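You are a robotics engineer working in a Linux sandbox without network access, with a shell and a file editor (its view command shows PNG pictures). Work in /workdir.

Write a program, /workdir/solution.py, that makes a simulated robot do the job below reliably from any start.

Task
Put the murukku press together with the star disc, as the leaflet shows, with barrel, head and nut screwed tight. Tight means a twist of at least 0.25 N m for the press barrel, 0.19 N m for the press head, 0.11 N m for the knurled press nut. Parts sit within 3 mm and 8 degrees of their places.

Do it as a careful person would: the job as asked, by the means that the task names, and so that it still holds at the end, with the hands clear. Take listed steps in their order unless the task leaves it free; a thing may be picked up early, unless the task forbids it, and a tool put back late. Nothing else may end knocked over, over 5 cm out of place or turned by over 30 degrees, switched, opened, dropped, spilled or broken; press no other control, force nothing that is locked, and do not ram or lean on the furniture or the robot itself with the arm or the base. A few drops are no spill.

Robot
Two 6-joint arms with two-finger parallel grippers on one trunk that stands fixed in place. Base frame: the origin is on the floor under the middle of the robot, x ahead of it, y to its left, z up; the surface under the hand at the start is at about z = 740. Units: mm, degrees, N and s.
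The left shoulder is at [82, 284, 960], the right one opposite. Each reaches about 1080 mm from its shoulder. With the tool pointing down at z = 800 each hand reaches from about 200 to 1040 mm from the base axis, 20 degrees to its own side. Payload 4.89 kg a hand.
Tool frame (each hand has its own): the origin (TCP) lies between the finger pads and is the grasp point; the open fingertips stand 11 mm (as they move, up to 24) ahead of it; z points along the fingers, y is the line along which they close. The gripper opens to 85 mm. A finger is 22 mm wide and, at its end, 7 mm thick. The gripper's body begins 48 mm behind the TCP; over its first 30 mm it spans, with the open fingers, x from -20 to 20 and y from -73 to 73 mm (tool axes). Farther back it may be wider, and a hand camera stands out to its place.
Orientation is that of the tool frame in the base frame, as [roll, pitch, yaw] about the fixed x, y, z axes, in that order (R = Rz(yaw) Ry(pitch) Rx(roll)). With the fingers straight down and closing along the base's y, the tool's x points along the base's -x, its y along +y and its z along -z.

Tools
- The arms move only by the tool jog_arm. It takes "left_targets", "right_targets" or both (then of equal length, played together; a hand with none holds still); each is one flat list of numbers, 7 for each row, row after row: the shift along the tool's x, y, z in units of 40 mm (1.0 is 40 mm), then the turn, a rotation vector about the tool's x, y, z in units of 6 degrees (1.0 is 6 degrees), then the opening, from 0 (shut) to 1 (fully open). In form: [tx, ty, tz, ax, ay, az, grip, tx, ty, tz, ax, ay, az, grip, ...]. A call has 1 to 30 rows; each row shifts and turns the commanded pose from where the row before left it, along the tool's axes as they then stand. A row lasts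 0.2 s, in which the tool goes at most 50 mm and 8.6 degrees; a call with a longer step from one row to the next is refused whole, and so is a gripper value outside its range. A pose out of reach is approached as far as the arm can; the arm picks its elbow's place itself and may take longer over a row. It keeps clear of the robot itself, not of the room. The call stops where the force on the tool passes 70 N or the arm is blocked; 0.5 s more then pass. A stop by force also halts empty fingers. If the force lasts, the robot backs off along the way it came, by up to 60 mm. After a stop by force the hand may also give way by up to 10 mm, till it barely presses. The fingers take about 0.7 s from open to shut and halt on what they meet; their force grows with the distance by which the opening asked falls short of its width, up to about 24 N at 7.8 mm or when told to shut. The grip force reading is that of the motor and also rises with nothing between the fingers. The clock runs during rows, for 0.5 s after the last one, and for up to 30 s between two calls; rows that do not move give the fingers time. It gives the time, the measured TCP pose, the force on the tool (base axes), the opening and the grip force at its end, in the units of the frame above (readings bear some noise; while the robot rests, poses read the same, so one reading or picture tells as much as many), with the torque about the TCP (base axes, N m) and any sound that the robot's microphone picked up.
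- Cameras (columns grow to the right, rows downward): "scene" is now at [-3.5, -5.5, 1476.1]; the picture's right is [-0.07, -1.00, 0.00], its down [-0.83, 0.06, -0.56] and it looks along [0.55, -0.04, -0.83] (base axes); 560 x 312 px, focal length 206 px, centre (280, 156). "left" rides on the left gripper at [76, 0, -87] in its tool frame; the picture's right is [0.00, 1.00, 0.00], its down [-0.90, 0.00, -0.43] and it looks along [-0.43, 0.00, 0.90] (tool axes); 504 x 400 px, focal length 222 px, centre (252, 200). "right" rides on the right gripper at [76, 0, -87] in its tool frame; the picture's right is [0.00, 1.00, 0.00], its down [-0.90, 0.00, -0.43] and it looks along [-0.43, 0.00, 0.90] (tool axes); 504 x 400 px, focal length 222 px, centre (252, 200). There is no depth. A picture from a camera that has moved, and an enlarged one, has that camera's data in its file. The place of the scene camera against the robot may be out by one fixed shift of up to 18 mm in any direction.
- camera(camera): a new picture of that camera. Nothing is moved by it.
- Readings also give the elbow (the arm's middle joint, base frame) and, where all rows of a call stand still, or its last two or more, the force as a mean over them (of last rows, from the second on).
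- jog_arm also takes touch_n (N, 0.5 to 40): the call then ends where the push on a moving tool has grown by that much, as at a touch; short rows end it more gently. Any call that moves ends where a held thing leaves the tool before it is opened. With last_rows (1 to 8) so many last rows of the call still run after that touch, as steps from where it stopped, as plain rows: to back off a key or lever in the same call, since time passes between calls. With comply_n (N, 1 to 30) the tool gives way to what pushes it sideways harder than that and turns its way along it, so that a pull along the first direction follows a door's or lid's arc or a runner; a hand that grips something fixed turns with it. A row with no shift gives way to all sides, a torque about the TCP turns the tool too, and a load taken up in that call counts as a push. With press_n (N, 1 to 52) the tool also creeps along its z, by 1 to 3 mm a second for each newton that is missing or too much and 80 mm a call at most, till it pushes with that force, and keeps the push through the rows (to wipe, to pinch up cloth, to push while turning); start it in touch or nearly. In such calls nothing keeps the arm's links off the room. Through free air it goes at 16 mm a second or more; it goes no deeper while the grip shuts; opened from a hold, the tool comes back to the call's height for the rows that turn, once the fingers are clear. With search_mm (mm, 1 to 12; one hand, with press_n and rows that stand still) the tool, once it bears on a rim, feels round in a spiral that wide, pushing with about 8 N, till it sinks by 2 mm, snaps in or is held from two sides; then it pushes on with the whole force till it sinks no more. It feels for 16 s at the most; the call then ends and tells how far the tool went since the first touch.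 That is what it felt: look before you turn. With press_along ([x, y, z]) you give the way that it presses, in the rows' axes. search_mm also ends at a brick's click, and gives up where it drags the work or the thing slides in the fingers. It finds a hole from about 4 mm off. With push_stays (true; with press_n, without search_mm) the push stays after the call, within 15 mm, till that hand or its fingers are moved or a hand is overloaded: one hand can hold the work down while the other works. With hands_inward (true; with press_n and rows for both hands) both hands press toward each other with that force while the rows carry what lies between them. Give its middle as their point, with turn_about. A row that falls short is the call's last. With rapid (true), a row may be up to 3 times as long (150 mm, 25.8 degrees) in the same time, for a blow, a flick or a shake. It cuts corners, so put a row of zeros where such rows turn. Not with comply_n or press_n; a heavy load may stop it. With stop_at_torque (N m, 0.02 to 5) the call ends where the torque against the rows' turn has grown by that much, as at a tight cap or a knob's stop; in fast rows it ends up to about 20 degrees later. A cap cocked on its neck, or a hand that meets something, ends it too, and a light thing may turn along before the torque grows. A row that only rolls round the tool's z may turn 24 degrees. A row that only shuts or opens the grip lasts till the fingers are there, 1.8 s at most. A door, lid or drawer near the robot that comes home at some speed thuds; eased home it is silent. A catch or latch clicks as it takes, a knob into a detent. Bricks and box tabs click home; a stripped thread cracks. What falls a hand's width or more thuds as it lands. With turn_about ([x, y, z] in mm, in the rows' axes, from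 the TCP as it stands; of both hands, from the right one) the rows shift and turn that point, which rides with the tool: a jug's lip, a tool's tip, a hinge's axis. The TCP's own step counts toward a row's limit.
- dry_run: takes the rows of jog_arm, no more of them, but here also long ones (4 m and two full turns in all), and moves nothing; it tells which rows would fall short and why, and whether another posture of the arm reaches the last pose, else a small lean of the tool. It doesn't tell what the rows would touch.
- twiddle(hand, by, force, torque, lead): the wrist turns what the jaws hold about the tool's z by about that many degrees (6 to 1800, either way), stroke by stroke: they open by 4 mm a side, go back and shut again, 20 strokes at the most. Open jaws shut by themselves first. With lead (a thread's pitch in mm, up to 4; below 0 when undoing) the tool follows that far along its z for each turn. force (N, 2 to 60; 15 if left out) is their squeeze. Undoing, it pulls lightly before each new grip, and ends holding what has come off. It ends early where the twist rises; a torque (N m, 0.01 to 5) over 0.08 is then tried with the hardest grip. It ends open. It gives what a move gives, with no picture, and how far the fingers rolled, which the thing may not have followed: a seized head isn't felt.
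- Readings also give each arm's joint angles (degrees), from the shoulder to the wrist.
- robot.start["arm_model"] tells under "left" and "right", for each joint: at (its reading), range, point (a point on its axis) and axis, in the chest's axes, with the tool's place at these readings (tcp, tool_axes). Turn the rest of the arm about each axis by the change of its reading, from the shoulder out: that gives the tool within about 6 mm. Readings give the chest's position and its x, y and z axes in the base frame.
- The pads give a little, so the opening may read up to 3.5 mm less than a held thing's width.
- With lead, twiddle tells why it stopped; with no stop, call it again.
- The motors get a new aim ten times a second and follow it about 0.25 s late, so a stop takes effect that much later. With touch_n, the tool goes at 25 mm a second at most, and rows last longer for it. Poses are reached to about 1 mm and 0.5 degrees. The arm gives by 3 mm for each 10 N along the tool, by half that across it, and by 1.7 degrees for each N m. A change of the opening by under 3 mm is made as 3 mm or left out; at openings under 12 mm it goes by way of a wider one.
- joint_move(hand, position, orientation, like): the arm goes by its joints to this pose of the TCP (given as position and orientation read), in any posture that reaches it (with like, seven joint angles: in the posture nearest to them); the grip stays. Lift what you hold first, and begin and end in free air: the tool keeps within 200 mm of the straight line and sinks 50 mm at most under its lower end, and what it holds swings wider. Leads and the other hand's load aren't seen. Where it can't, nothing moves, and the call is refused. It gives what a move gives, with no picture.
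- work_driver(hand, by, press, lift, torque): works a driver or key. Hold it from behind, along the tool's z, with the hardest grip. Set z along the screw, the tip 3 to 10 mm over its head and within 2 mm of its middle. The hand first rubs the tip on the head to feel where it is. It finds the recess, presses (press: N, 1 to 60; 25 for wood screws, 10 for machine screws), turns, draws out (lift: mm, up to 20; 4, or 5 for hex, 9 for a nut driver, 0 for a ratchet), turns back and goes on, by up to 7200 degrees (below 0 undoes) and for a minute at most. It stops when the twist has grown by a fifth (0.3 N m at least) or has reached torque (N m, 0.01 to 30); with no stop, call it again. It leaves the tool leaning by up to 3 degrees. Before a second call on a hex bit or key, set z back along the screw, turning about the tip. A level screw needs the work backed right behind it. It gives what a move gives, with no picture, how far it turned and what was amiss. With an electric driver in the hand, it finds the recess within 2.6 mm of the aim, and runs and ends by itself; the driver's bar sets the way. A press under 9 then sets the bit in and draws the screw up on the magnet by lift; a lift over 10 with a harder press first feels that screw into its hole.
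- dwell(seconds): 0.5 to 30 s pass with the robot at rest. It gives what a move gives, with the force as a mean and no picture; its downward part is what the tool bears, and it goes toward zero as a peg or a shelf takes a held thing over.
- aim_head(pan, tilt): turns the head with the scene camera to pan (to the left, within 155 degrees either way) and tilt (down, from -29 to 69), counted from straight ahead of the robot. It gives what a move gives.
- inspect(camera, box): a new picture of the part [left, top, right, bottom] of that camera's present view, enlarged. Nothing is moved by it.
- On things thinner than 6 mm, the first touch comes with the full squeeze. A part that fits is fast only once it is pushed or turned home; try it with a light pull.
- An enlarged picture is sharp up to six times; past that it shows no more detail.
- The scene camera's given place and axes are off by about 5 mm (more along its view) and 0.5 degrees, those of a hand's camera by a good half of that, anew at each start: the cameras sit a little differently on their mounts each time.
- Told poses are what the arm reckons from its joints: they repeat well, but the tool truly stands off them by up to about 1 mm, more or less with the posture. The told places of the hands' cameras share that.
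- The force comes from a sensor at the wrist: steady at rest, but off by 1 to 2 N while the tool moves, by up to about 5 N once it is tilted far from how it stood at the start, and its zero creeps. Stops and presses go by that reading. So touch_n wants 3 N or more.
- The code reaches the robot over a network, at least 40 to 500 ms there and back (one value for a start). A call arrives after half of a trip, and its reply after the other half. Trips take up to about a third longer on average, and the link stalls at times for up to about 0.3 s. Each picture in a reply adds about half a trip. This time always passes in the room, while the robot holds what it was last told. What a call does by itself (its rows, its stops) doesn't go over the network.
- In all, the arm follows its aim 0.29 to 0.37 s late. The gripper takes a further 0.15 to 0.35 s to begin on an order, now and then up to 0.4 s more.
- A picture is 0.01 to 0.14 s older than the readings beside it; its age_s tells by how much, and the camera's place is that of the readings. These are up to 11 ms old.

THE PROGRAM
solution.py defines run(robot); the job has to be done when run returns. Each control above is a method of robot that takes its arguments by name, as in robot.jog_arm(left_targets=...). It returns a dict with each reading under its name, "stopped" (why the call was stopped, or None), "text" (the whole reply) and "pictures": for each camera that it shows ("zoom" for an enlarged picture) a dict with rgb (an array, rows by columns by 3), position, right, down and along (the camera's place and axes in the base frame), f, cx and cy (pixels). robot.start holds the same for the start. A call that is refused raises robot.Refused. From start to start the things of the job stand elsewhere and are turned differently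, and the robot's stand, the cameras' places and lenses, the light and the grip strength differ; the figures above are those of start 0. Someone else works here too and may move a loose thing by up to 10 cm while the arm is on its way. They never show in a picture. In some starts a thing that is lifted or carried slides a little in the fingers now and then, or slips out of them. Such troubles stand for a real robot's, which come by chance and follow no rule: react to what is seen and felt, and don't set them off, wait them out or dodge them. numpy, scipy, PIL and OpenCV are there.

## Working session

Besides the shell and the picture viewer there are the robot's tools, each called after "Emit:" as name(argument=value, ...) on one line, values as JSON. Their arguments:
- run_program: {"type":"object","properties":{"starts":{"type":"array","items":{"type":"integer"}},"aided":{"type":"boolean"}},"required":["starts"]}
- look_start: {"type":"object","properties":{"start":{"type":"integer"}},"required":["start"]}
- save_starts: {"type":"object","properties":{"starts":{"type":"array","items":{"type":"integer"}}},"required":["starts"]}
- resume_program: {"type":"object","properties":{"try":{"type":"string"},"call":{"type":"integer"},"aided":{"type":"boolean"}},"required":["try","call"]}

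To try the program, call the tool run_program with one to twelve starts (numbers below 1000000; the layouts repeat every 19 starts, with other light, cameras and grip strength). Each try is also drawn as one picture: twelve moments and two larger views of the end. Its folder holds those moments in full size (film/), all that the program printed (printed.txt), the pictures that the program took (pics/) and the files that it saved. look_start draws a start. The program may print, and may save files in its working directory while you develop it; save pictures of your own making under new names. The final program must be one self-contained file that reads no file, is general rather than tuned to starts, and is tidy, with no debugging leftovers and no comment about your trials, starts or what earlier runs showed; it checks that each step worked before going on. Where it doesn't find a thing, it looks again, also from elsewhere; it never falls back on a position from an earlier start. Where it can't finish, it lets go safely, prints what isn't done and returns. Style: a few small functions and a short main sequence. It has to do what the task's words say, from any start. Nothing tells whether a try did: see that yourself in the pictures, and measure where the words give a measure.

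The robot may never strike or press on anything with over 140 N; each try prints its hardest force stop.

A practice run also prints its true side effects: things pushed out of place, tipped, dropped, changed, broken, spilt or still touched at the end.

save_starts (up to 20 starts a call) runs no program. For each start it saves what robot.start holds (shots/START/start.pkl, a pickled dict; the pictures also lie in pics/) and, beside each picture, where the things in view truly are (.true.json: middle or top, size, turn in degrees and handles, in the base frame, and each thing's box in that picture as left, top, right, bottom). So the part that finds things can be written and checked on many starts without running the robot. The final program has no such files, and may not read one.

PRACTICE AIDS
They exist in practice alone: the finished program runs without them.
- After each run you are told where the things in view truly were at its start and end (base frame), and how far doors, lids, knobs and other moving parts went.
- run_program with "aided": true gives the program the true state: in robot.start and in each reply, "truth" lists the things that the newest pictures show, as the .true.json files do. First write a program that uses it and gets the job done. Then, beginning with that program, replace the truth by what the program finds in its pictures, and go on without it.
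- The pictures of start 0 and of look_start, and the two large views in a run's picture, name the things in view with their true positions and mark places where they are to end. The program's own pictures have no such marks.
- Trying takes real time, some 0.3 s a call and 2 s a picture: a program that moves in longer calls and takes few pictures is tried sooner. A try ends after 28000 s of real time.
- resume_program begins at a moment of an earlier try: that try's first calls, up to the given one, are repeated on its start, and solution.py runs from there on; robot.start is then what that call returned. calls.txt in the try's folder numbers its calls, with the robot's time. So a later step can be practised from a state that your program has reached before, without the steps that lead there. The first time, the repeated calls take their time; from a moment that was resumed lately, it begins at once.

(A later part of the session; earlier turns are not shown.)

```bash
cd /workdir && cat dev/hands.py dev/steps.py dev/debug.py
```

```text
# ---------------------------------------------------------------- handling

Hold = namedtuple("Hold", "height depth width leans")
Hold.__doc__ = "A grip on a part's axis: the height on it, how far the fingertips pass it, the width, the hand's leans."

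ANY_LEAN = (0, 15, -15, 25, -25, 35, -35)
TOP_HOLDS = {RING: Hold(12, 4, 57, ANY_LEAN), DISC: Hold(1, 3, 47, (0, 8, -8)), BARREL: Hold(78, 12, 48, (0,)),
             PISTON: Hold(25, 5, 16, (0,)), HEAD: Hold(62, 6, 22, ANY_LEAN), CRANK: Hold(7, 4.5, 21.6, ANY_LEAN),
             WASHER: Hold(1, 3, 18, (0,)), NUT: Hold(9, 4.5, 22, ANY_LEAN), GRIP: Hold(20, 6, 17.5, ANY_LEAN)}
SIDE_HOLDS = {BARREL: Hold(66, 12, 48, (-60, -70, -50, 60, 70)), HEAD: Hold(8, 8, 57, (-65, -75, -58, 75, 85))}

# Heights of each part's foot over the table: where it enters, where it is let go, and where it ends.
Fit = namedtuple("Fit", "entry stop seat")
FITS = {DISC: Fit(20, 20, 4), BARREL: Fit(18, 12, 6), PISTON: Fit(96, 71, 6), HEAD: Fit(96, 90, 84),
        CRANK: Fit(174, 150, 150), WASHER: Fit(174, 164, 162), NUT: Fit(174, 171, 164), GRIP: Fit(188, 162, 162)}
PIN = np.array([51.7, 0, 0])


def hold_pose(hold, azimuth, lean):
    return back(pose(hold.height * UP, tool(azimuth, lean)), fingertip(hold.width) - hold.depth)


def grasps(part, T):
    """The ways to take a part as it lies: cost, hand pose, the part's pose, and the hold."""
    hold = (TOP_HOLDS if tilt(T) < 45 else SIDE_HOLDS).get(part)
    if hold is None:
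        raise Trouble(f"the {part.name} has fallen over")
    ends = [T, T @ pose(90 * UP, turn(Y, 180))] if part is BARREL else [T]
    tips, floor = box_points(hand_boxes(hold.width)[:2]), apply(T, part.points)[:, 2].min() - 5
    for end, (rank, lean), azimuth in product(ends, enumerate(hold.leans), range(0, 360, 180 if part is CRANK else 15)):
        hand = end @ hold_pose(hold, azimuth, lean)
        if apply(hand, tips)[..., 2].min() > floor + 5 * (hold.width > 47):
            yield 5 * rank + 15 * (part is CRANK and azimuth == 0), hand, end, hold


def way_in(hand):
    return [hand, back(hand, 35), moved(back(hand, 35), 40 * UP)]


def close_in(arm, goal, width):
    """Bring the open fingers to a part from just behind it, feeling the way, and grip it."""
    if not arm.go(back(goal, 9), 3, touch_n=4) and not arm.go(goal, 1.5, touch_n=4):
        return arm.grip(width)
    if (goal - arm.pose)[:3, 3] @ goal[:3, 2] > 7:
        raise Trouble(f"the {arm.side} hand met something on its way in")
    arm.go(back(arm.pose, 2 + fingertip(width) - fingertip(arm.width)))
    return arm.grip(width)


def pick(bench, arm, part):
    """Take a loose part and lift it clear."""
    pictures = bench.look(arm, part)
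    options = list(grasps(part, bench.places[part]))
    opening = min(options[0][3].width + (24 if part is RING else 16), 85)
    hand, T, hold = bench.choose(arm, options, opening, way_in, [part])
    arm.open(opening)
    bench.travel(arm, back(hand, 35))
    middle = apply(T, part.middle)
    pictures.append(arm.close_up(middle, part.size + 12))
    others = bench.neighbours(part, middle)
    seen, _ = fit(part, T, pictures, [2] * 6, others, 1.2)
    if fit(part, seen, pictures[-1:], [1] * 6, others, 1.2)[1] < 0.18:
        raise Trouble(f"the {part.name} has been moved")
    close_in(arm, moved(hand, apply(seen, hold.height * UP) - apply(T, hold.height * UP)), hold.width)
    arm.part, arm.in_hand, arm.taken_at = part, np.linalg.inv(arm.pose) @ seen, arm.pose
    arm.in_hand[1, 3] -= apply(arm.in_hand, hold.height * UP)[1]
    del bench.places[part]
    arm.go(moved(arm.pose, 30 * UP), 10)


def sight_part(arm):
    """Correct the pose of the carried part in the hand from a picture."""
    part, hand = arm.part, arm.pose
    picture = arm.close_up(apply(hand @ arm.in_hand, part.middle), part.size + 12)
    T, support = fit(part, hand @ arm.in_hand, [picture], [2, 1, 1, 1, 3, 1], reach=2, axes=hand[:3, :3])
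    if support < 0.15:
        raise Trouble(f"the {part.name} has shifted in the fingers")
    arm.in_hand = np.linalg.inv(hand) @ T


def release(arm, spare=12):
    """Open the fingers and draw them back."""
    arm.open(max(arm.width, arm.read("opening") + spare * (arm.width == 0)))
    arm.go(back(arm.pose, 40), 10)


def set_down(bench, arm, hand):
    """Lower the carried part by touch onto what lies under this pose of the hand, and let go."""
    part = arm.part
    bench.travel(arm, moved(hand, 30 * UP))
    if not arm.go(moved(hand, 10 * UP), 3, touch_n=4):
        arm.go(moved(hand, -12 * UP), 1, touch_n=3)
    bench.places[part] = arm.pose @ arm.in_hand
    release(arm)


def seat(bench, part):
    """The point on the table under a part's place in the press."""
    return apply(bench.places[CRANK], PIN) * [1, 1, 0] + TABLE * UP if part is GRIP else bench.site


def placing(bench, arm, part):
    """How to turn the carried part, upright, so that the hand has room over its place."""
    def swept(hand):
        return [hand, moved(hand, (FITS[part].entry - FITS[part].stop + 30) * UP)]

    options = []
    for yaw in range(0, 360, 15):
        T = pose(seat(bench, part) + FITS[part].stop * UP, turn(UP, yaw))
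        options.append((-30 * arm.sign * T[1, 0] * (part is CRANK), T @ np.linalg.inv(arm.in_hand), T[:3, :3]))
    return bench.choose(arm, options, arm.read("opening") + 12, swept, bench.fitted)[1]


def insert(bench, arm, part):
    """Lower the carried part into its place by sight and touch, trying a little to the side where it catches."""
    entry, stop, _ = FITS[part]
    R = placing(bench, arm, part)

    def aim(height, offset=(0, 0)):
        return pose(seat(bench, part) + [*offset, height], R) @ np.linalg.inv(arm.in_hand)

    def sight():
        sight_part(arm)
        bench.sight_press(arm, entry - 15)
        if part is GRIP:
            sight_crank(bench, arm)

    bench.travel(arm, aim(entry + 30))
    sight()
    for offset in [(0, 0), (0, 0), *(turn(UP, 137.5 * k)[:2, 0] * (0.7 + 0.12 * k) for k in range(10))]:
        arm.go(aim(entry + 9), 10)
        sight()
        arm.go(aim(entry + 6, offset))
        arm.go(aim(entry + 3, offset))
        arm.go(aim(stop - (0 if part is PISTON else 3), offset), 1, touch_n=3)
        if (arm.pose @ arm.in_hand)[2, 3] - TABLE < max(stop + 1.5, entry - 4) + 1.5 * (part is DISC):
            bench.places[part] = pose(seat(bench, part) + (stop if part in THREADS else FITS[part].seat) * UP, R)
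            bench.fitted.append(part)
            return release(arm, 7 if part is PISTON else 12)
    raise Trouble(f"the {part.name} does not go into its place")


def sight_crank(bench, arm):
    """Correct the crank's pose from a picture, as it turns about the spindle."""
    carried = [apply(arm.pose @ arm.in_hand, arm.part.points)] if arm.part else []
    T = bench.places[CRANK]
    picture = arm.close_up(apply(T, CRANK.middle), 50, carried)
    others = [(part, bench.places[part]) for part in (HEAD, NUT) if part in bench.fitted]
    bench.places[CRANK], support = fit(CRANK, T, [picture], [1.5, 1.5, 0.5, 1, 1, 3], others)
    if support < 0.15:
        raise Trouble("the crank is not where it was")


def check_seat(bench, arm, part):
    """Make sure from two pictures that a part sits where it should."""
    T, top = bench.places[part], max(apply(bench.places[thing], thing.points)[:, 2].max() for thing in bench.fitted)
    arm.open(85)
    pictures = []
    for _ in bench.viewpoints(arm, apply(T, part.middle), top, 76 if part is PISTON else 25):
        bench.sight_press(arm, min(T[2, 3] - TABLE + part.middle[2], 110))
        pictures.append(arm.close_up(bench.middle(part), part.size + 12))
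    T = bench.places[part]
    seen, support = fit(part, T, pictures, [1, 1, 3, 5, 5, 5], bench.neighbours(part, T[:3, 3]))
    if support < 0.12 or np.linalg.norm((seen - T)[:3, 3]) > 3 or tilt(seen) > 10:
        raise Trouble(f"the {part.name} does not sit in its place")
    if part is CRANK:
        bench.places[part] = seen


# ---------------------------------------------------------------- screwing

# The twist that counts as tight and the one aimed at, the push and the most strokes of the running in,
# how the other hand holds the press (heights from the table), and the hold for the last turn.
Thread = namedtuple("Thread", "tight aim push strokes steady hold")
THREADS = {BARREL: Thread(0.25, 0.36, 8, 5, Hold(16.3, 9.5, 57, (62,)), Hold(88, 9, 48, (0,))),
           HEAD: Thread(0.19, 0.3, 6, 5, Hold(47, 12, 48, (70,)), Hold(5, 11, 57, (-50,))),
           NUT: Thread(0.11, 0.15, 4, 10, Hold(91, 11, 57, (72,)), TOP_HOLDS[NUT])}
ACROSS = 102


def steady(bench, arm, hold):
    """Take hold of the press from the arm's own side."""
    def hand():
        return pose(bench.site) @ hold_pose(hold, -ACROSS * arm.sign, hold.leans[0])

    if arm.width:
        bench.park(bench.other(arm))
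        arm.open(85)
        bench.travel(arm, back(hand(), 55))
        bench.sight_press(arm, hold.height + 10)
        close_in(arm, hand(), hold.width)


def seated(bench, part):
    return pose(bench.site + FITS[part].seat * UP)


def run_in(bench, arm, part):
    """Spin a part down its thread from above, stroke by stroke, until it resists."""
    thread, hold = THREADS[part], TOP_HOLDS[part]
    hand = hold_pose(hold, 180, 0)
    arm.open(hold.width + 14)
    bench.travel(arm, back(seated(bench, part) @ hand, 35))
    arm.roll(arm.roll_to(-165 * arm.sense), 20)
    bench.sight_press(arm, min(FITS[part].seat + hold.height, 110))
    for stroke in range(thread.strokes):
        arm.roll(arm.roll_to(-165 * arm.sense), 20)
        goal = seated(bench, part) @ hold_pose(hold, bearing(arm.pose[:3, 0]), 0)
        if stroke:
            arm.go(goal)
            arm.grip(hold.width)
        else:
            close_in(arm, goal, hold.width)
        stopped = arm.roll(330, 12, press_n=thread.push, stop_at_torque=0.08)
        arm.open(hold.width + 14)
        if stopped:
            break
    bench.places[part] = seated(bench, part)
    release(arm)


def tighten(bench, arm, part):
    """Turn a part in short slow strokes until the wrist measures a twist well over the one asked for."""
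    thread = THREADS[part]
    hold, azimuth = thread.hold, ACROSS * arm.sign + 20
    arm.open(hold.width + 16)
    bench.travel(arm, back(seated(bench, part) @ hold_pose(hold, azimuth, hold.leans[0]), 40))
    bench.sight_press(arm, min(FITS[part].seat + hold.height, 110))
    for stroke in range(30):
        close_in(arm, seated(bench, part) @ hold_pose(hold, azimuth, hold.leans[0]), hold.width)
        arm.swing(bench.site, -UP, 40, 1.5, stop_at_torque=thread.aim)
        loaded = arm.twist(bench.site)
        arm.open(hold.width + 16)
        if loaded - arm.twist(bench.site) > 1.15 * thread.tight:
            return release(arm)
        arm.swing(bench.site, UP, (azimuth - bearing(arm.pose[:3, 0]) + 180) % 360 - 180, 8)
    raise Trouble(f"the {part.name} does not come tight")


# ---------------------------------------------------------------- the job

def calibrate_hand(bench, arm):
    """Measure how a hand's camera sits, from pictures of the ring taken with the hand turned three ways."""
    pictures = []
    bench.park(bench.other(arm))
    arm.open(85)
    for azimuth, height, aside in (190, 60, 0), (190, 100, -50), (100, 60, 0), (100, 100, 50), (280, 60, 0), (280, 100, 50):
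        bench.travel(arm, pose(bench.site + height * UP, tool(azimuth * arm.sign)) @ pose(aside * Y))
        pictures.append(arm.close_up(bench.site + 9 * UP, 55))
    score, T = search(RING, pictures[:1], bench.site, 18, 2, [TABLE])
    if score < 0.2:
        raise Trouble("the ring is not where it was put")
    error, T = calibrate(RING, pose(T[:3, 3] * [1, 1, 0] + TABLE * UP), pictures)
    if min(merit(RING, T, [picture]) for picture in pictures) < 0.15:
        raise Trouble("the pictures of the ring disagree")
    arm.error = error
    bench.shift_press(T[:3, 3] - bench.site)


def set_ring(bench, ring):
    """Stand the ring in the open between the two hands, and use it to check their cameras."""
    bench.fitted.clear()
    if DISC not in bench.places:
        bench.survey()
    if DISC not in bench.places:
        raise Trouble("the star disc is nowhere to be seen")
    bench.site = bench.middle(DISC) * [1, 1, 0] + [130, -250, TABLE]
    arm, other = bench.roles(ring)
    pick(bench, arm, ring)
    hands = [(0, pose(bench.site, turn(UP, yaw)) @ np.linalg.inv(arm.in_hand)) for yaw in range(0, 360, 30)]
    set_down(bench, arm, *bench.choose(arm, hands, 85))
    bench.fitted.append(ring)
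    bench.places[ring] = pose(bench.site)
    calibrate_hand(bench, arm)
    calibrate_hand(bench, other)


def fit_part(bench, part):
    """Fetch a part, put it in its place and see that it sits there."""
    arm, other = bench.roles(part)
    if part not in bench.fitted:
        if part is GRIP:
            steady(bench, other, THREADS[NUT].steady)
        pick(bench, arm, part)
        insert(bench, arm, part)
        bench.worker = arm
    check_seat(bench, bench.worker, part)


def screw(bench, part):
    """Run a part in, then tighten it while the other hand holds the press."""
    arm, other = bench.worker, bench.other(bench.worker)
    bench.park(other)
    if part is NUT:
        steady(bench, other, THREADS[part].steady)
    run_in(bench, arm, part)
    steady(bench, other, THREADS[part].steady)
    tighten(bench, arm, part)
    release(other, 30)
    bench.park(other)
    check_seat(bench, arm, part)
    if part is NUT:
        sight_crank(bench, arm)


def free_hands(bench):
    """Put back what a hand carries, let go of what it holds, and draw it out from among the things."""
    for arm in bench.arms:
        if arm.part:
            set_down(bench, arm, arm.taken_at)
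        elif not arm.width or gaps(bench.obstacles(arm), arm.boxes(), arm.pose).min() < 12:
            release(arm, 16)


def attempt(bench, step, part, tries=4):
    for _ in range(tries):
        try:
            free_hands(bench)
            step(bench, part)
            return True
        except Trouble as trouble:
            print(f"{step.__name__} ({part.name}): {trouble}")
    return False


def withdraw(bench, _):
    for arm in bench.arms if bench.fitted else []:
        bench.park(arm)


STEPS = [(set_ring, RING), (fit_part, DISC), (fit_part, BARREL), (screw, BARREL), (fit_part, PISTON), (fit_part, HEAD),
         (screw, HEAD), (fit_part, CRANK), (fit_part, WASHER), (fit_part, NUT), (screw, NUT), (fit_part, GRIP)]


def run(robot):
    bench, steps = Bench(robot), list(STEPS)
    while steps and attempt(bench, *steps[0]):
        del steps[0]
    attempt(bench, withdraw, RING)
    print("Not done: " + ", ".join(f"{step.__name__} ({part.name})" for step, part in steps) if steps else "Done.")
# DEBUG
import pickle, sys, time, os
cv2.setNumThreads(1)
np.set_printoptions(precision=1, suppress=True, linewidth=200)
TN={'ring':'press ring','star disc':'star disc','barrel':'press barrel','piston':'press piston','head':'press head','crank':'press crank','washer':'press washer','nut':'knurled press nut','grip':'crank grip'}
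ALL=[*LOOSE,LEAFLET]
class D: truth={}; t=0; calls=0; n=0; bench=None; step=''; RESUME=None; STOP=None
def log(*a):
    with open('log.txt','a') as f: print('[%4.0f #%d]'%(D.t,D.calls),*a,file=f)
def tr(part):
    t=D.truth.get(TN.get(part.name))
    return t and np.array(t['centre'],float)
def err(part,T):
    c=tr(part)
    return '' if c is None else 'est-true %s tilt %.1f/%s'%(apply(T,part.middle)-c,tilt(T),D.truth[TN[part.name]]['tilt'])
_call=Arm.call
def call(a,name,**k):
    D.calls+=1; r=_call(a,name,**k); D.t=r.get('time',D.t)
    for t in r.get('truth') or []:
        o=D.truth.get(t['name'])
        if o and t['name'] not in [TN.get(p.name) for p in D.bench.fitted+[x.part for x in D.bench.arms if x.part]] and t['name']!='towel' and np.linalg.norm(np.subtract(o['centre'],t['centre']))>4: log('   MOVED',t['name'],o['centre'],'->',t['centre'],'tilt',t['tilt'])
        D.truth[t['name']]=t
    if name=='jog_arm':
        opts={x:v for x,v in k.items() if 'targets' not in x}
        extra=' | '.join(l for l in r['text'].split('\n') if l and not l.startswith(('right_','left_','chest','head pan','time','stopped','truth')))[:150]
        if r['stopped'] or extra or 'press_n' in opts or 'stop_at_torque' in opts:
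            log('     jog',a.side[0],sys._getframe(3).f_code.co_name,*opts.values(),a.read('position'),'F',a.read('contact_force'),'Tz %.2f'%a.read('ft_torque')[2],'op',a.read('opening'),'q7 %.0f'%a.read('joint angles')[6],'STOP '+r['stopped'][11:70] if r['stopped'] else '',extra)
    return r
Arm.call=call
def overlay(p,part,T,others=()):
    im=p.shot['rgb'][...,::-1].astype(np.float32)/255; im=(np.clip(im/np.percentile(im,99),0,1)**.7*255).astype(np.uint8)
    fr=p.layers(1)[-1].real<.5; im[fr,0]=np.minimum(255,im[fr,0].astype(int)+50)
    for q in p.outline(part,T,others)[1]:
        if abs(q)<3000: cv2.circle(im,(int(q.real*8),int(q.imag*8)),8,(0,255,0),-1,cv2.LINE_AA,3)
    return im
def keep(tag,part,T0,T,pictures,args=(),others=()):
    D.n+=1; os.makedirs('dbg',exist_ok=True); name='dbg/%03d_%s_%s'%(D.n,tag,part.name.replace(' ',''))
    cv2.imwrite(name+'.jpg',np.hstack([overlay(p,part,T,others) for p in pictures]))
    ps=[(dict(p.shot,rgb=cv2.imencode('.jpg',p.shot['rgb'],[1,97])[1]),p.hand,p.covers,p.eye,p.axes,(p.shot['rgb']/(p.rgb+1e-6)).reshape(-1,3).max(0)) for p in pictures]
    b=D.bench
    pickle.dump(dict(tag=tag,part=part.name,T0=T0,T=T,pics=ps,args=args,others=[(o.name,U) for o,U in others],truth=D.truth,step=D.step,fitted=[(p.name,b.places[p]) for p in b.fitted]),open(name+'.pkl','wb'))
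    return D.n
_fit=fit
def fit(part,T,pictures,doubt,others=(),reach=2.5,axes=np.eye(3)):
    R,s=_fit(part,T,pictures,doubt,others,reach,axes); who=sys._getframe(1).f_code.co_name
    if who not in ('<listcomp>','search','still_there','<genexpr>'):
        n=keep(who,part,T,R,pictures,(doubt,reach,axes),others)
        e=err(part,R) if part.name!='press' else '' if tr(RING) is None else 'est-true %s'%(R[:2,3]-tr([p for p in (RING,BARREL,HEAD) if p in D.bench.fitted][-1])[:2])
        log('   fit%d'%n,who,part.name,'sup %.2f'%s,'shift',apply(R,part.middle)-apply(T,part.middle),'turn %.1f'%np.linalg.norm(rotvec(R[:3,:3]@T[:3,:3].T)),e)
    return R,s
_search=search
def search(part,pictures,*a):
    s,T=_search(part,pictures,*a); who=sys._getframe(1).f_code.co_name
    if who!='finds':
        n=keep(who,part,pose(np.r_[a[0],0][:3]),pose() if T is None else T,pictures,a[1:4]); log('   search%d'%n,who,part.name,'%.2f'%s,'' if T is None else '%s %s'%(apply(T,part.middle),err(part,T)))
    return s,T
_cal=calibrate
def calibrate(part,T,pictures):
    e,R=_cal(part,T,pictures); n=keep('calib',part,T,R,pictures); log('   calib%d'%n,e[:3],np.round(e[3:],2).tolist(),[round(float(merit(part,R,[p])),2) for p in pictures],err(part,R)); return e,R
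def wrap(owner,name,after=None):
    f=globals()[name] if owner is None else getattr(owner,name)
    def g(*a,**k):
        if not after: log(' ',name,*[x.name if isinstance(x,Part) else x.side for x in a if isinstance(x,(Part,Arm))])
        r=f(*a,**k)
        if after: after(r,*a)
        return r
    g.__name__=name
    globals().__setitem__(name,g) if owner is None else setattr(owner,name,g)
for n in ('pick','insert','check_seat','steady','run_in','tighten','set_down','calibrate_hand'): wrap(None,n)
wrap(Bench,'survey')
def updated(r,b,views,least):
    s=' '.join('%s:%s'%(p.name[:2],'-' if p not in b.places else '%.0f'%np.linalg.norm(b.middle(p)-tr(p)) if tr(p) is not None else '%d,%d'%tuple(b.middle(p)[:2])) for p in ALL if p not in b.fitted)
    log('   update',s)
wrap(Bench,'update',updated)
def chosen(r,b,arm,*a):
    if len(a)>3: T=r[0]; log('   choose',T[:3,3],'az %.0f lean %.0f'%(bearing(T[:3,0]),np.degrees(np.arccos(-T[2,2]*.99999))*np.sign(T[2,0])))
wrap(Bench,'choose',chosen)
wrap(Arm,'grip',lambda r,a,w:log('     grip',a.side[0],a.read('position'),'op',a.read('opening'),'f',a.read('grip_force'),'F',a.read('contact_force')))
wrap(Arm,'twist',lambda r,a,p:log('     twist %.3f other %.3f'%(r,_tw(D.bench.other(a),p))))  if (_tw:=Arm.twist) else 0
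wrap(Arm,'open',lambda r,a,w:a.width and sys._getframe(2).f_code.co_name=='release' and log('     let go',a.side[0],a.read('position'),'op',a.read('opening')))
_print=print
def print(*a,**k):
    if 'file' not in k: log('!!!',*a)
    _print(*a,**k)
_attempt=attempt
def attempt(b,step,part,*a):
    D.bench=b; D.step=step.__name__+' '+part.name; k=STEPS.index((step,part)) if (step,part) in STEPS else 99
    if D.RESUME:
        S=pickle.load(open(D.RESUME,'rb'))
        if k<S['k']: return True
        D.RESUME=None; b.places={ALL[i]:T for i,T in S['places'].items()}; b.fitted=[ALL[i] for i in S['fitted']]; b.site=S['site']; b.worker=b.arms[S['worker']]; D.calls=S['calls']
        for x,v in zip(b.arms,S['arms']): x.error,x.tint,x.width=v
    if D.STOP is not None and D.STOP<k<99: return False
    log('STEP',k,D.step,'cpu %.0f'%time.process_time())
    pickle.dump(dict(k=k,calls=D.calls,places={ALL.index(p):T for p,T in b.places.items()},fitted=[ALL.index(p) for p in b.fitted],site=b.site,worker=int(getattr(b,'worker',0) is b.arms[1]),arms=[(x.error,x.tint,x.width) for x in b.arms]),open('state%d.pkl'%k,'wb'))
    r=_attempt(b,step,part,*a)
    if tr(RING) is not None: log('  truth',' '.join('%s %s t%s'%(p.name[:2],tr(p)-tr(RING)*[1,1,0]-TABLE*UP-[0,0,p.middle[2]],D.truth[TN[p.name]]['tilt']) for p in b.fitted[-2:] if tr(p) is not None))
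    return r
```

```bash
cd /workdir && sed -e 's/ *\(left\|right\) joints allow.*//' runs/030_start0/log.txt | grep -v -E 'jog [lr] (go|travel|open|pick|insert|look|viewpoints|survey|park|release|grip|close_in|calibrate_hand|set_down|find_leaflet) +\[' | sed -n '/STEP 3/,$p' | head -90 | cut -c1-220
```

```text
[ 245 #208] STEP 3 screw barrel cpu 68
[ 245 #208]   run_in left barrel
[ 247 #209]      jog l g [553.4   5.  866.7] F [ 0.4  0.  -0.1] Tz 0.00 op 61.9 q7 28
[ 248 #210]      jog l run_in [527.3  36.2 868.1] F [ 0.3 -0.2 -0.4] Tz 0.00 op 61.9 q7 27
[ 250 #211]      jog l roll [527.5  36.  868.2] F [ 0.7 -0.3  0.4] Tz 0.00 op 61.9 q7 165
[ 250 #212]    fit38 sight_press press sup 0.55 shift [ 0.6 -0.3  0.4] turn 0.1 est-true [-0.   0.2]
[ 253 #213]      jog l close_in 4 [528.6  35.1 842.2] F [ 0.1 -0.6 -0.3] Tz 0.02 op 61.9 q7 165
[ 255 #214]      jog l close_in 4 [527.1  35.1 833.1] F [ 0.6 -0.8 -0.5] Tz 0.01 op 61.9 q7 165
[ 257 #215]      jog l g [527.1  35.2 833.2] F [ 0.3 -0.9 -0.5] Tz 0.01 op 48.1 q7 165
[ 257 #215]      grip l [527.1  35.2 833.2] op 48.1 f 23.4 F [ 0.3 -0.9 -0.5]
[ 268 #216]      jog l roll 8 0.08 [527.2  35.1 831.2] F [-1.1  1.   6.1] Tz 0.04 op 47.5 q7 -165
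[ 269 #217]      jog l g [527.2  35.1 831.2] F [ 0.5  0.1 -1. ] Tz 0.00 op 62.5 q7 -165
[ 274 #218]      jog l roll [527.3  35.2 827.3] F [-0.4  0.3  0.1] Tz 0.00 op 62.5 q7 165
[ 274 #219]      jog l run_in [528.2  35.2 833.7] F [ 0.8 -0.7 -0.9] Tz -0.02 op 62.5 q7 165
[ 276 #220]      jog l g [528.2  35.2 833.7] F [ 0.7 -0.5 -0.9] Tz -0.01 op 48.1 q7 165
[ 276 #220]      grip l [528.2  35.2 833.7] op 48.1 f 23.4 F [ 0.7 -0.5 -0.9]
[ 287 #221]      jog l roll 8 0.08 [528.4  33.5 830.9] F [-1.1 -2.   9.4] Tz -0.04 op 47.5 q7 -165
[ 289 #222]      jog l g [528.5  33.4 830.9] F [ 0.8 -0.6  0.9] Tz -0.01 op 62.5 q7 -165
[ 293 #223]      jog l roll [527.9  34.8 826.9] F [ 0.9 -0.3  0. ] Tz 0.00 op 62.5 q7 165
[ 294 #224]      jog l run_in [528.3  35.6 833. ] F [ 1.3 -0.1 -0.9] Tz -0.01 op 62.5 q7 165
[ 296 #225]      jog l g [528.1  35.4 833. ] F [ 1.6 -0.2 -1.3] Tz -0.01 op 47.2 q7 165
[ 296 #225]      grip l [528.1  35.4 833. ] op 47.2 f 23.7 F [ 1.6 -0.2 -1.3]
[ 306 #226]      jog l roll 8 0.08 [528.9  35.8 830.3] F [-0.4  1.6  7.6] Tz 0.04 op 47.2 q7 -165
[ 308 #227]      jog l g [528.9  35.8 830.4] F [ 1.1 -0.6 -1.5] Tz 0.00 op 61.6 q7 -165
[ 312 #228]      jog l roll [528.   34.8 827. ] F [ 1.1 -0.7  0. ] Tz 0.01 op 61.6 q7 165
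[ 313 #229]      jog l run_in [528.   35.8 833.2] F [ 1.2 -0.5 -1.9] Tz -0.02 op 61.6 q7 165
[ 315 #230]      jog l g [528.1  35.9 833.2] F [ 1.3  0.3 -1.5] Tz -0.01 op 48.1 q7 165
[ 315 #230]      grip l [528.1  35.9 833.2] op 48.1 f 23.8 F [ 1.3  0.3 -1.5]
[ 320 #231]      jog l roll 8 0.08 [528.8  34.5 831.1] F [ 0.8  0.4 -0.8] Tz -0.01 op 48.1 q7 45 STOP row 11 (left hand): the torque grew by the amount asked; th
[ 321 #232]      jog l g [528.7  34.5 831.1] F [ 1.3  0.4 -0.8] Tz 0.00 op 62.5 q7 45
[ 322 #233]      jog l g [528.7  34.5 831.1] F [ 0.8  0.6 -0.9] Tz 0.00 op 62.5 q7 45
[ 322 #233]      let go l [528.7  34.5 831.1] op 62.5
[ 324 #234]   steady right
[ 332 #237]      jog r steady [540.3 -21.3 786.1] F [-0.5 -2.   2.6] Tz -0.19 op 85.1 q7 78
[ 332 #238]    fit39 sight_press press sup 0.54 shift [-0.5 -2.   0.1] turn 0.0 est-true [ 0.6 -0.9]
[ 336 #239]      jog r close_in 4 [530.7  16.3 766.1] F [-1.1 -2.2  2.3] Tz -0.28 op 85.1 q7 86
[ 338 #240]      jog r close_in 4 [530.2  24.4 761.3] F [-0.3 -2.5  3.4] Tz -0.18 op 85.1 q7 88
[ 340 #241]      jog r g [529.6  24.3 761.2] F [-1.1 -2.3  2.7] Tz -0.18 op 56.9 q7 88
[ 340 #241]      grip r [529.6  24.3 761.2] op 56.9 f 24.0 F [-1.1 -2.3  2.7]
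[ 340 #241]   tighten left barrel
[ 342 #242]      jog l g [480.1 344.7 834.8] F [ 1.5 -1.  -0.4] Tz -0.02 op 65.2 q7 -8
[ 345 #243]      jog l tighten [527.5  32.7 886.9] F [ 1.9 -0.2 -0.7] Tz -0.01 op 65.2 q7 -31
[ 345 #244]    fit40 sight_press press sup 0.50 shift [-0.3  1.4  0.2] turn 0.1 est-true [0.4 0.5]
[ 348 #245]      jog l close_in 4 [527.4  35.5 855.3] F [ 1.2  0.  -0.8] Tz -0.01 op 65.2 q7 -31
[ 350 #246]      jog l close_in 4 [527.   34.5 845.3] F [ 0.5  0.  -0.6] Tz 0.00 op 65.2 q7 -32
[ 352 #247]      jog l g [527.1  34.5 845.5] F [ 0.3  0.4 -0.1] Tz 0.06 op 47.5 q7 -32
[ 352 #247]      grip l [527.1  34.5 845.5] op 47.5 f 23.5 F [ 0.3  0.4 -0.1]
[ 355 #248]      jog l tighten 0.36 [527.3  34.7 845.5] F [0.7 0.1 0.6] Tz 0.02 op 47.2 q7 -43 STOP row 9 (left hand): the torque grew by the amount asked; the
[ 355 #248]      twist 0.020 other -0.248
[ 357 #249]      jog l g [527.3  34.7 845.6] F [1.  0.1 0.7] Tz 0.01 op 63.5 q7 -43
[ 357 #249]      twist 0.010 other -0.223
[ 358 #250]      jog l tighten [527.3  34.7 845.6] F [ 0.8 -1.  -0.3] Tz 0.00 op 63.5 q7 -31
[ 360 #251]      jog l close_in 4 [527.4  34.6 854.9] F [ 0.5  0.2 -1. ] Tz -0.03 op 63.5 q7 -31
[ 361 #252]      jog l close_in 4 [527.3  34.7 847.1] F [ 0.8  0.  -0.6] Tz 0.00 op 63.5 q7 -31
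[ 363 #253]      jog l g [527.2  34.5 847.2] F [ 0.7  0.1 -0.6] Tz -0.06 op 48.1 q7 -31
[ 363 #253]      grip l [527.2  34.5 847.2] op 48.1 f 24.0 F [ 0.7  0.1 -0.6]
[ 367 #254]      jog l tighten 0.36 [527.3  35.  847.3] F [ 0.1  0.4 -0.1] Tz -0.31 op 47.2 q7 -45 STOP row 11 (left hand): the torque grew by the amount asked; th
[ 367 #254]      twist -0.310 other 0.111
[ 368 #255]      jog l g [527.3  35.  847.3] F [ 1.2 -0.3  0.1] Tz -0.01 op 63.5 q7 -44
[ 368 #255]      twist -0.010 other -0.183
[ 369 #256]      jog l tighten [527.3  35.  847.3] F [ 0.5 -0.5 -0.6] Tz 0.00 op 63.5 q7 -31
[ 371 #257]      jog l close_in 4 [527.8  35.1 855.4] F [ 0.8 -0.7 -0.9] Tz -0.01 op 63.5 q7 -31
[ 373 #258]      jog l close_in 4 [526.4  33.9 846.3] F [ 0.3  0.2 -0.3] Tz 0.00 op 63.5 q7 -31
[ 375 #259]      jog l g [527.3  34.6 847. ] F [1.5 0.4 1.9] Tz -0.11 op 48.1 q7 -31
[ 375 #259]      grip l [527.3  34.6 847. ] op 48.1 f 23.6 F [1.5 0.4 1.9]
[ 382 #260]      jog l tighten 0.36 [527.2  34.7 846.8] F [ 0.9  1.  -0.3] Tz -0.09 op 47.2 q7 -56 STOP row 18 (left hand): the torque grew by the amount asked; th
[ 382 #260]      twist -0.090 other -0.026
[ 383 #261]      jog l g [527.2  34.7 846.8] F [ 0.7  0.1 -1. ] Tz 0.00 op 63.5 q7 -56
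[ 383 #261]      twist -0.000 other -0.104
[ 384 #262]      jog l tighten [527.3  34.8 846.8] F [ 0.7 -0.3 -0.3] Tz -0.01 op 63.5 q7 -31
[ 386 #263]      jog l close_in 4 [527.4  34.7 855. ] F [ 0.2 -0.3 -0.3] Tz -0.01 op 63.5 q7 -31
[ 388 #264]      jog l close_in 4 [527.7  34.6 846. ] F [-0.6 -0.3  0.5] Tz 0.00 op 63.5 q7 -31
[ 390 #265]      jog l g [527.6  34.5 846.1] F [-0.5 -0.4 -0.1] Tz -0.04 op 47.2 q7 -31
[ 390 #265]      grip l [527.6  34.5 846.1] op 47.2 f 23.6 F [-0.5 -0.4 -0.1]
[ 391 #266]      jog l tighten 0.36 [528.   34.5 846.1] F [1.3 0.2 0. ] Tz -0.07 op 47.2 q7 -35 STOP row 4 (left hand): the torque grew by the amount asked; the
[ 391 #266]      twist -0.070 other -0.066
[ 393 #267]      jog l g [528.   34.5 846.1] F [ 1.  -0.4 -0.1] Tz 0.01 op 64.8 q7 -34
[ 393 #267]      twist 0.010 other -0.111
[ 394 #268]      jog l tighten [528.   34.5 846.1] F [ 1.1 -0.5 -0.4] Tz 0.01 op 64.8 q7 -31
[ 395 #269]      jog l close_in 4 [526.9  34.5 855.3] F [ 0.7 -0.4 -0.7] Tz 0.01 op 64.8 q7 -31
[ 397 #270]      jog l close_in 4 [528.1  34.6 846.1] F [ 0.2  0.3 -0.5] Tz 0.01 op 64.8 q7 -31
[ 399 #271]      jog l g [528.1  34.6 846.2] F [-0.1 -0.6 -0.8] Tz -0.03 op 47.5 q7 -31
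[ 399 #271]      grip l [528.1  34.6 846.2] op 47.5 f 23.5 F [-0.1 -0.6 -0.8]
[ 401 #272]      jog l tighten 0.36 [528.   34.7 846.3] F [ 0.3  0.6 -0.7] Tz -0.20 op 47.2 q7 -36 STOP row 5 (left hand): the torque grew by the amount asked; the
[ 401 #272]      twist -0.200 other -0.071
[ 402 #273]      jog l g [528.   34.7 846.3] F [ 0.8  0.3 -1. ] Tz 0.00 op 63.5 q7 -35
[ 402 #273]      twist 0.000 other -0.282
[ 403 #274]      jog l tighten [528.   34.7 846.3] F [ 1.  -0.2 -0.3] Tz 0.01 op 63.5 q7 -31
[ 405 #275]      jog l close_in 4 [527.   34.7 855.3] F [ 1.  -0.3  0. ] Tz -0.01 op 63.5 q7 -31
[ 407 #276]      jog l close_in 4 [527.   34.6 846.6] F [ 1.2  0.7 -0.8] Tz 0.01 op 63.5 q7 -32
```

```bash
cd /workdir && for s in 21 22 24; do echo == $s; grep -E 'check_seat|!!!|truth|STEP' runs/030_start$s/log.txt | sed -n '/STEP 2/,$p' | head -24 | cut -c1-200; done
```

```text
== 21
[ 145 #119] STEP 2 fit_part barrel cpu 52
[ 236 #222] !!! fit_part (barrel): the barrel does not go into its place
[ 279 #259]   check_seat left barrel
[ 286 #268]    fit57 check_seat barrel sup 0.43 shift [ 1.2 -0.5  1.3] turn 2.0 est-true [ 1.7 -0.7  1.3] tilt 2.0/0
[ 286 #268] !!! fit_part (barrel): the barrel does not sit in its place
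[ 286 #268]   check_seat left barrel
[ 290 #276]    fit60 check_seat barrel sup 0.41 shift [ 0.5 -0.8  1.3] turn 1.1 est-true [ 0.8 -0.5  1.3] tilt 0.9/0
[ 290 #276]   truth st [1. 0. 4.] t0 ba [ 0.  0. 12.] t0
[ 290 #276] STEP 3 screw barrel cpu 64
[ 669 #492] !!! screw (barrel): the barrel does not come tight
[1008 #701] !!! screw (barrel): the barrel does not come tight
[1356 #910] !!! screw (barrel): the barrel does not come tight
[1708 #1119] !!! screw (barrel): the barrel does not come tight
[1708 #1119]   truth st [ 0. -1.  4.] t0 ba [-1.  0.  6.] t0
[1708 #1119] STEP 99 withdraw ring cpu 70
[1722 #1127]   truth st [ 0. -1.  4.] t0 ba [0. 0. 6.] t0
[1722 #1127] !!! Not done: screw (barrel), fit_part (piston), fit_part (head), screw (head), fit_part (crank), fit_part (washer), fit_part (nut), screw (nut), fit_part (grip)
== 22
[ 155 #121] STEP 2 fit_part barrel cpu 44
[ 195 #158]   check_seat left barrel
[ 202 #167]    fit30 check_seat barrel sup 0.45 shift [ 0.9  0.2 -4.3] turn 1.8 est-true [0.5 0.3 1.7] tilt 1.7/180
[ 202 #167] !!! fit_part (barrel): the barrel does not sit in its place
[ 202 #167]   check_seat left barrel
[ 206 #175]    fit33 check_seat barrel sup 0.43 shift [ 0.5  0.1 -4.5] turn 1.2 est-true [ 0.2 -0.1  1.5] tilt 1.2/180
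[ 206 #175] !!! fit_part (barrel): the barrel does not sit in its place
[ 206 #175]   check_seat left barrel
[ 210 #183]    fit36 check_seat barrel sup 0.45 shift [ 0.3 -0.1 -4.1] turn 0.6 est-true [-0.3 -0.   1.9] tilt 0.6/180
[ 210 #183] !!! fit_part (barrel): the barrel does not sit in its place
[ 210 #183]   check_seat left barrel
[ 213 #191]    fit39 check_seat barrel sup 0.42 shift [ 1.  -0.2 -4.8] turn 1.6 est-true [0.7 0.2 1.2] tilt 1.6/180
[ 213 #191] !!! fit_part (barrel): the barrel does not sit in its place
[ 213 #191]   truth st [0. 1. 4.] t0 ba [0. 0. 6.] t180
[ 213 #191] STEP 99 withdraw ring cpu 49
[ 217 #193]   truth st [0. 1. 4.] t0 ba [0. 0. 6.] t180
[ 217 #193] !!! Not done: fit_part (barrel), screw (barrel), fit_part (piston), fit_part (head), screw (head), fit_part (crank), fit_part (washer), fit_part (nut), screw (nut), fit_part (grip)
== 24
[ 151 #119] STEP 2 fit_part barrel cpu 51
[ 200 #164]   check_seat left barrel
[ 207 #173]    fit30 check_seat barrel sup 0.44 shift [1.5 0.3 0.9] turn 1.8 est-true [1.4 0.6 0.9] tilt 1.8/0
[ 207 #173] !!! fit_part (barrel): the barrel does not sit in its place
[ 207 #173]   check_seat left barrel
[ 211 #181]    fit33 check_seat barrel sup 0.44 shift [ 1.4 -0.3  0.9] turn 1.6 est-true [1.2 0.6 0.9] tilt 1.6/0
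[ 211 #181]   truth st [0. 0. 4.] t0 ba [ 0.  0. 12.] t0
[ 211 #181] STEP 3 screw barrel cpu 57
[ 595 #398] !!! screw (barrel): the barrel does not come tight
[ 942 #606] !!! screw (barrel): the barrel does not come tight
[1277 #815] !!! screw (barrel): the barrel does not come tight
[1619 #1023] !!! screw (barrel): the barrel does not come tight
[1619 #1023]   truth st [-1.  0.  4.] t0 ba [0. 0. 6.] t0
[1619 #1023] STEP 99 withdraw ring cpu 64
[1632 #1031]   truth st [-1.  0.  4.] t0 ba [0. 0. 6.] t0
[1632 #1031] !!! Not done: screw (barrel), fit_part (piston), fit_part (head), screw (head), fit_part (crank), fit_part (washer), fit_part (nut), screw (nut), fit_part (grip)
```

```bash
cd /workdir && for s in 0 21 24; do echo == $s; grep -E 'jog l tighten 0.36' runs/030_start$s/log.txt | head -32 | sed -E 's/.*Tz (\S+) op \S+ q7 (\S+) ?(STOP row [0-9]+)?.*/\1,\2,\3/' | sed 's/STOP row /r/' | tr '\n' ' '; echo; done; grep -E 'truth' runs/030_start0/log.txt | cut -c1-150; ls runs/030_start22/dbg | grep jpg | tr '\n' ' '; ls runs/030_start22; grep -E 'jog l tighten 0.36' runs/030_start0/log.txt | head -2
```

```text
== 0
0.02,-43,r9 -0.31,-45,r11 -0.09,-56,r18 -0.07,-35,r4 -0.20,-36,r5 -0.24,-36,r5 -0.13,-37,r6 -0.21,-38,r7 -0.16,-38,r7 -0.26,-40,r8 -0.17,-40,r8 -0.16,-41,r9 -0.01,-42,r9 -0.23,-43,r10 -0.09,-44,r10 -0.14,-44,r11 -0.10,-45,r11 -0.16,-46,r12 -0.10,-47,r12 -0.15,-48,r13 -0.27,-32,r3 -0.22,-33,r3 -0.24,-32,r3 -0.23,-33,r3 -0.18,-33,r3 -0.12,-32,r3 -0.13,-32,r3 -0.11,-33,r3 -0.14,-32,r3 -0.17,-32,r3 -0.17,-36,r5 -0.22,-36,r6 
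== 21
-0.05,-46,r7 -0.09,-47,r8 -0.15,-48,r8 -0.19,-49,r9 -0.19,-50,r10 -0.20,-51,r10 -0.17,-51,r11 -0.18,-52,r11 -0.11,-53,r12 -0.18,-40,r3 -0.15,-41,r3 -0.26,-40,r3 -0.17,-40,r3 -0.23,-40,r3 -0.21,-40,r3 -0.15,-40,r3 -0.10,-40,r3 -0.12,-40,r3 -0.09,-40,r3 -0.04,-40,r3 -0.09,-40,r3 -0.17,-40,r3 -0.29,-40,r3 -0.14,-42,r4 -0.20,-42,r4 -0.11,-43,r5 -0.20,-44,r6 -0.21,-45,r6 -0.03,-45,r5 -0.11,-46,r6 -0.17,-45,r7 -0.18,-46,r8 
== 24
0.01,-39,r4 -0.25,-37,r4 -0.13,-36,r3 -0.12,-36,r3 -0.16,-35,r3 -0.10,-36,r3 -0.13,-37,r4 -0.18,-37,r4 -0.24,-38,r4 -0.14,-39,r5 0.00,-39,r4 -0.17,-40,r6 -0.01,-40,r5 -0.07,-42,r7 -0.17,-42,r8 -0.24,-43,r8 -0.12,-44,r8 -0.09,-44,r9 -0.17,-45,r9 -0.23,-46,r10 -0.14,-48,r11 -0.21,-36,r3 -0.29,-36,r3 -0.19,-36,r3 -0.13,-35,r3 -0.15,-36,r3 -0.22,-36,r3 -0.16,-36,r3 -0.24,-36,r3 -0.17,-35,r3 -0.02,-38,r4 -0.10,-35,r3 
[ 134 #102]   truth ri [0.  0.  0.1] t0
[ 174 #142]   truth ri [0.  0.  0.1] t0 st [0. 0. 4.] t0
[ 245 #208]   truth st [ 0. -1.  4.] t0 ba [ 0.  0. 12.] t0
[1748 #1050]   truth st [0. 1. 4.] t0 ba [0. 0. 6.] t0
[1761 #1058]   truth st [0. 1. 4.] t0 ba [0. 0. 6.] t0
001_find_leaflet_leaflet.jpg 002_look_ring.jpg 003_pick_ring.jpg 004_pick_ring.jpg 005_calibrate_hand_ring.jpg 006_calib_ring.jpg 007_calibrate_hand_ring.jpg 008_calib_ring.jpg 009_look_stardisc.jpg 010_pick_stardisc.jpg 011_pick_stardisc.jpg 012_sight_part_stardisc.jpg 013_sight_press_press.jpg 014_sight_part_stardisc.jpg 015_sight_press_press.jpg 016_sight_press_press.jpg 017_sight_press_press.jpg 018_check_seat_stardisc.jpg 019_look_barrel.jpg 020_pick_barrel.jpg 021_pick_barrel.jpg 022_sight_part_barrel.jpg 023_sight_press_press.jpg 024_sight_part_barrel.jpg 025_sight_press_press.jpg 026_sight_part_barrel.jpg 027_sight_press_press.jpg 028_sight_press_press.jpg 029_sight_press_press.jpg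 030_check_seat_barrel.jpg 031_sight_press_press.jpg 032_sight_press_press.jpg 033_check_seat_barrel.jpg 034_sight_press_press.jpg 035_sight_press_press.jpg 036_check_seat_barrel.jpg 037_sight_press_press.jpg 038_sight_press_press.jpg 039_check_seat_barrel.jpg calls.txt
dbg
film.png
log.txt
printed.txt
solution.py
state0.pkl
state1.pkl
state2.pkl
state99.pkl
[ 355 #248]      jog l tighten 0.36 [527.3  34.7 845.5] F [0.7 0.1 0.6] Tz 0.02 op 47.2 q7 -43 STOP row 9 (left hand): the torque grew by the amount asked; the left joints allow a turn about the tool's z of: [130.0, -210.0]
[ 367 #254]      jog l tighten 0.36 [527.3  35.  847.3] F [ 0.1  0.4 -0.1] Tz -0.31 op 47.2 q7 -45 STOP row 11 (left hand): the torque grew by the amount asked; th left joints allow a turn about the tool's z of: [130.0, -220.0]
```

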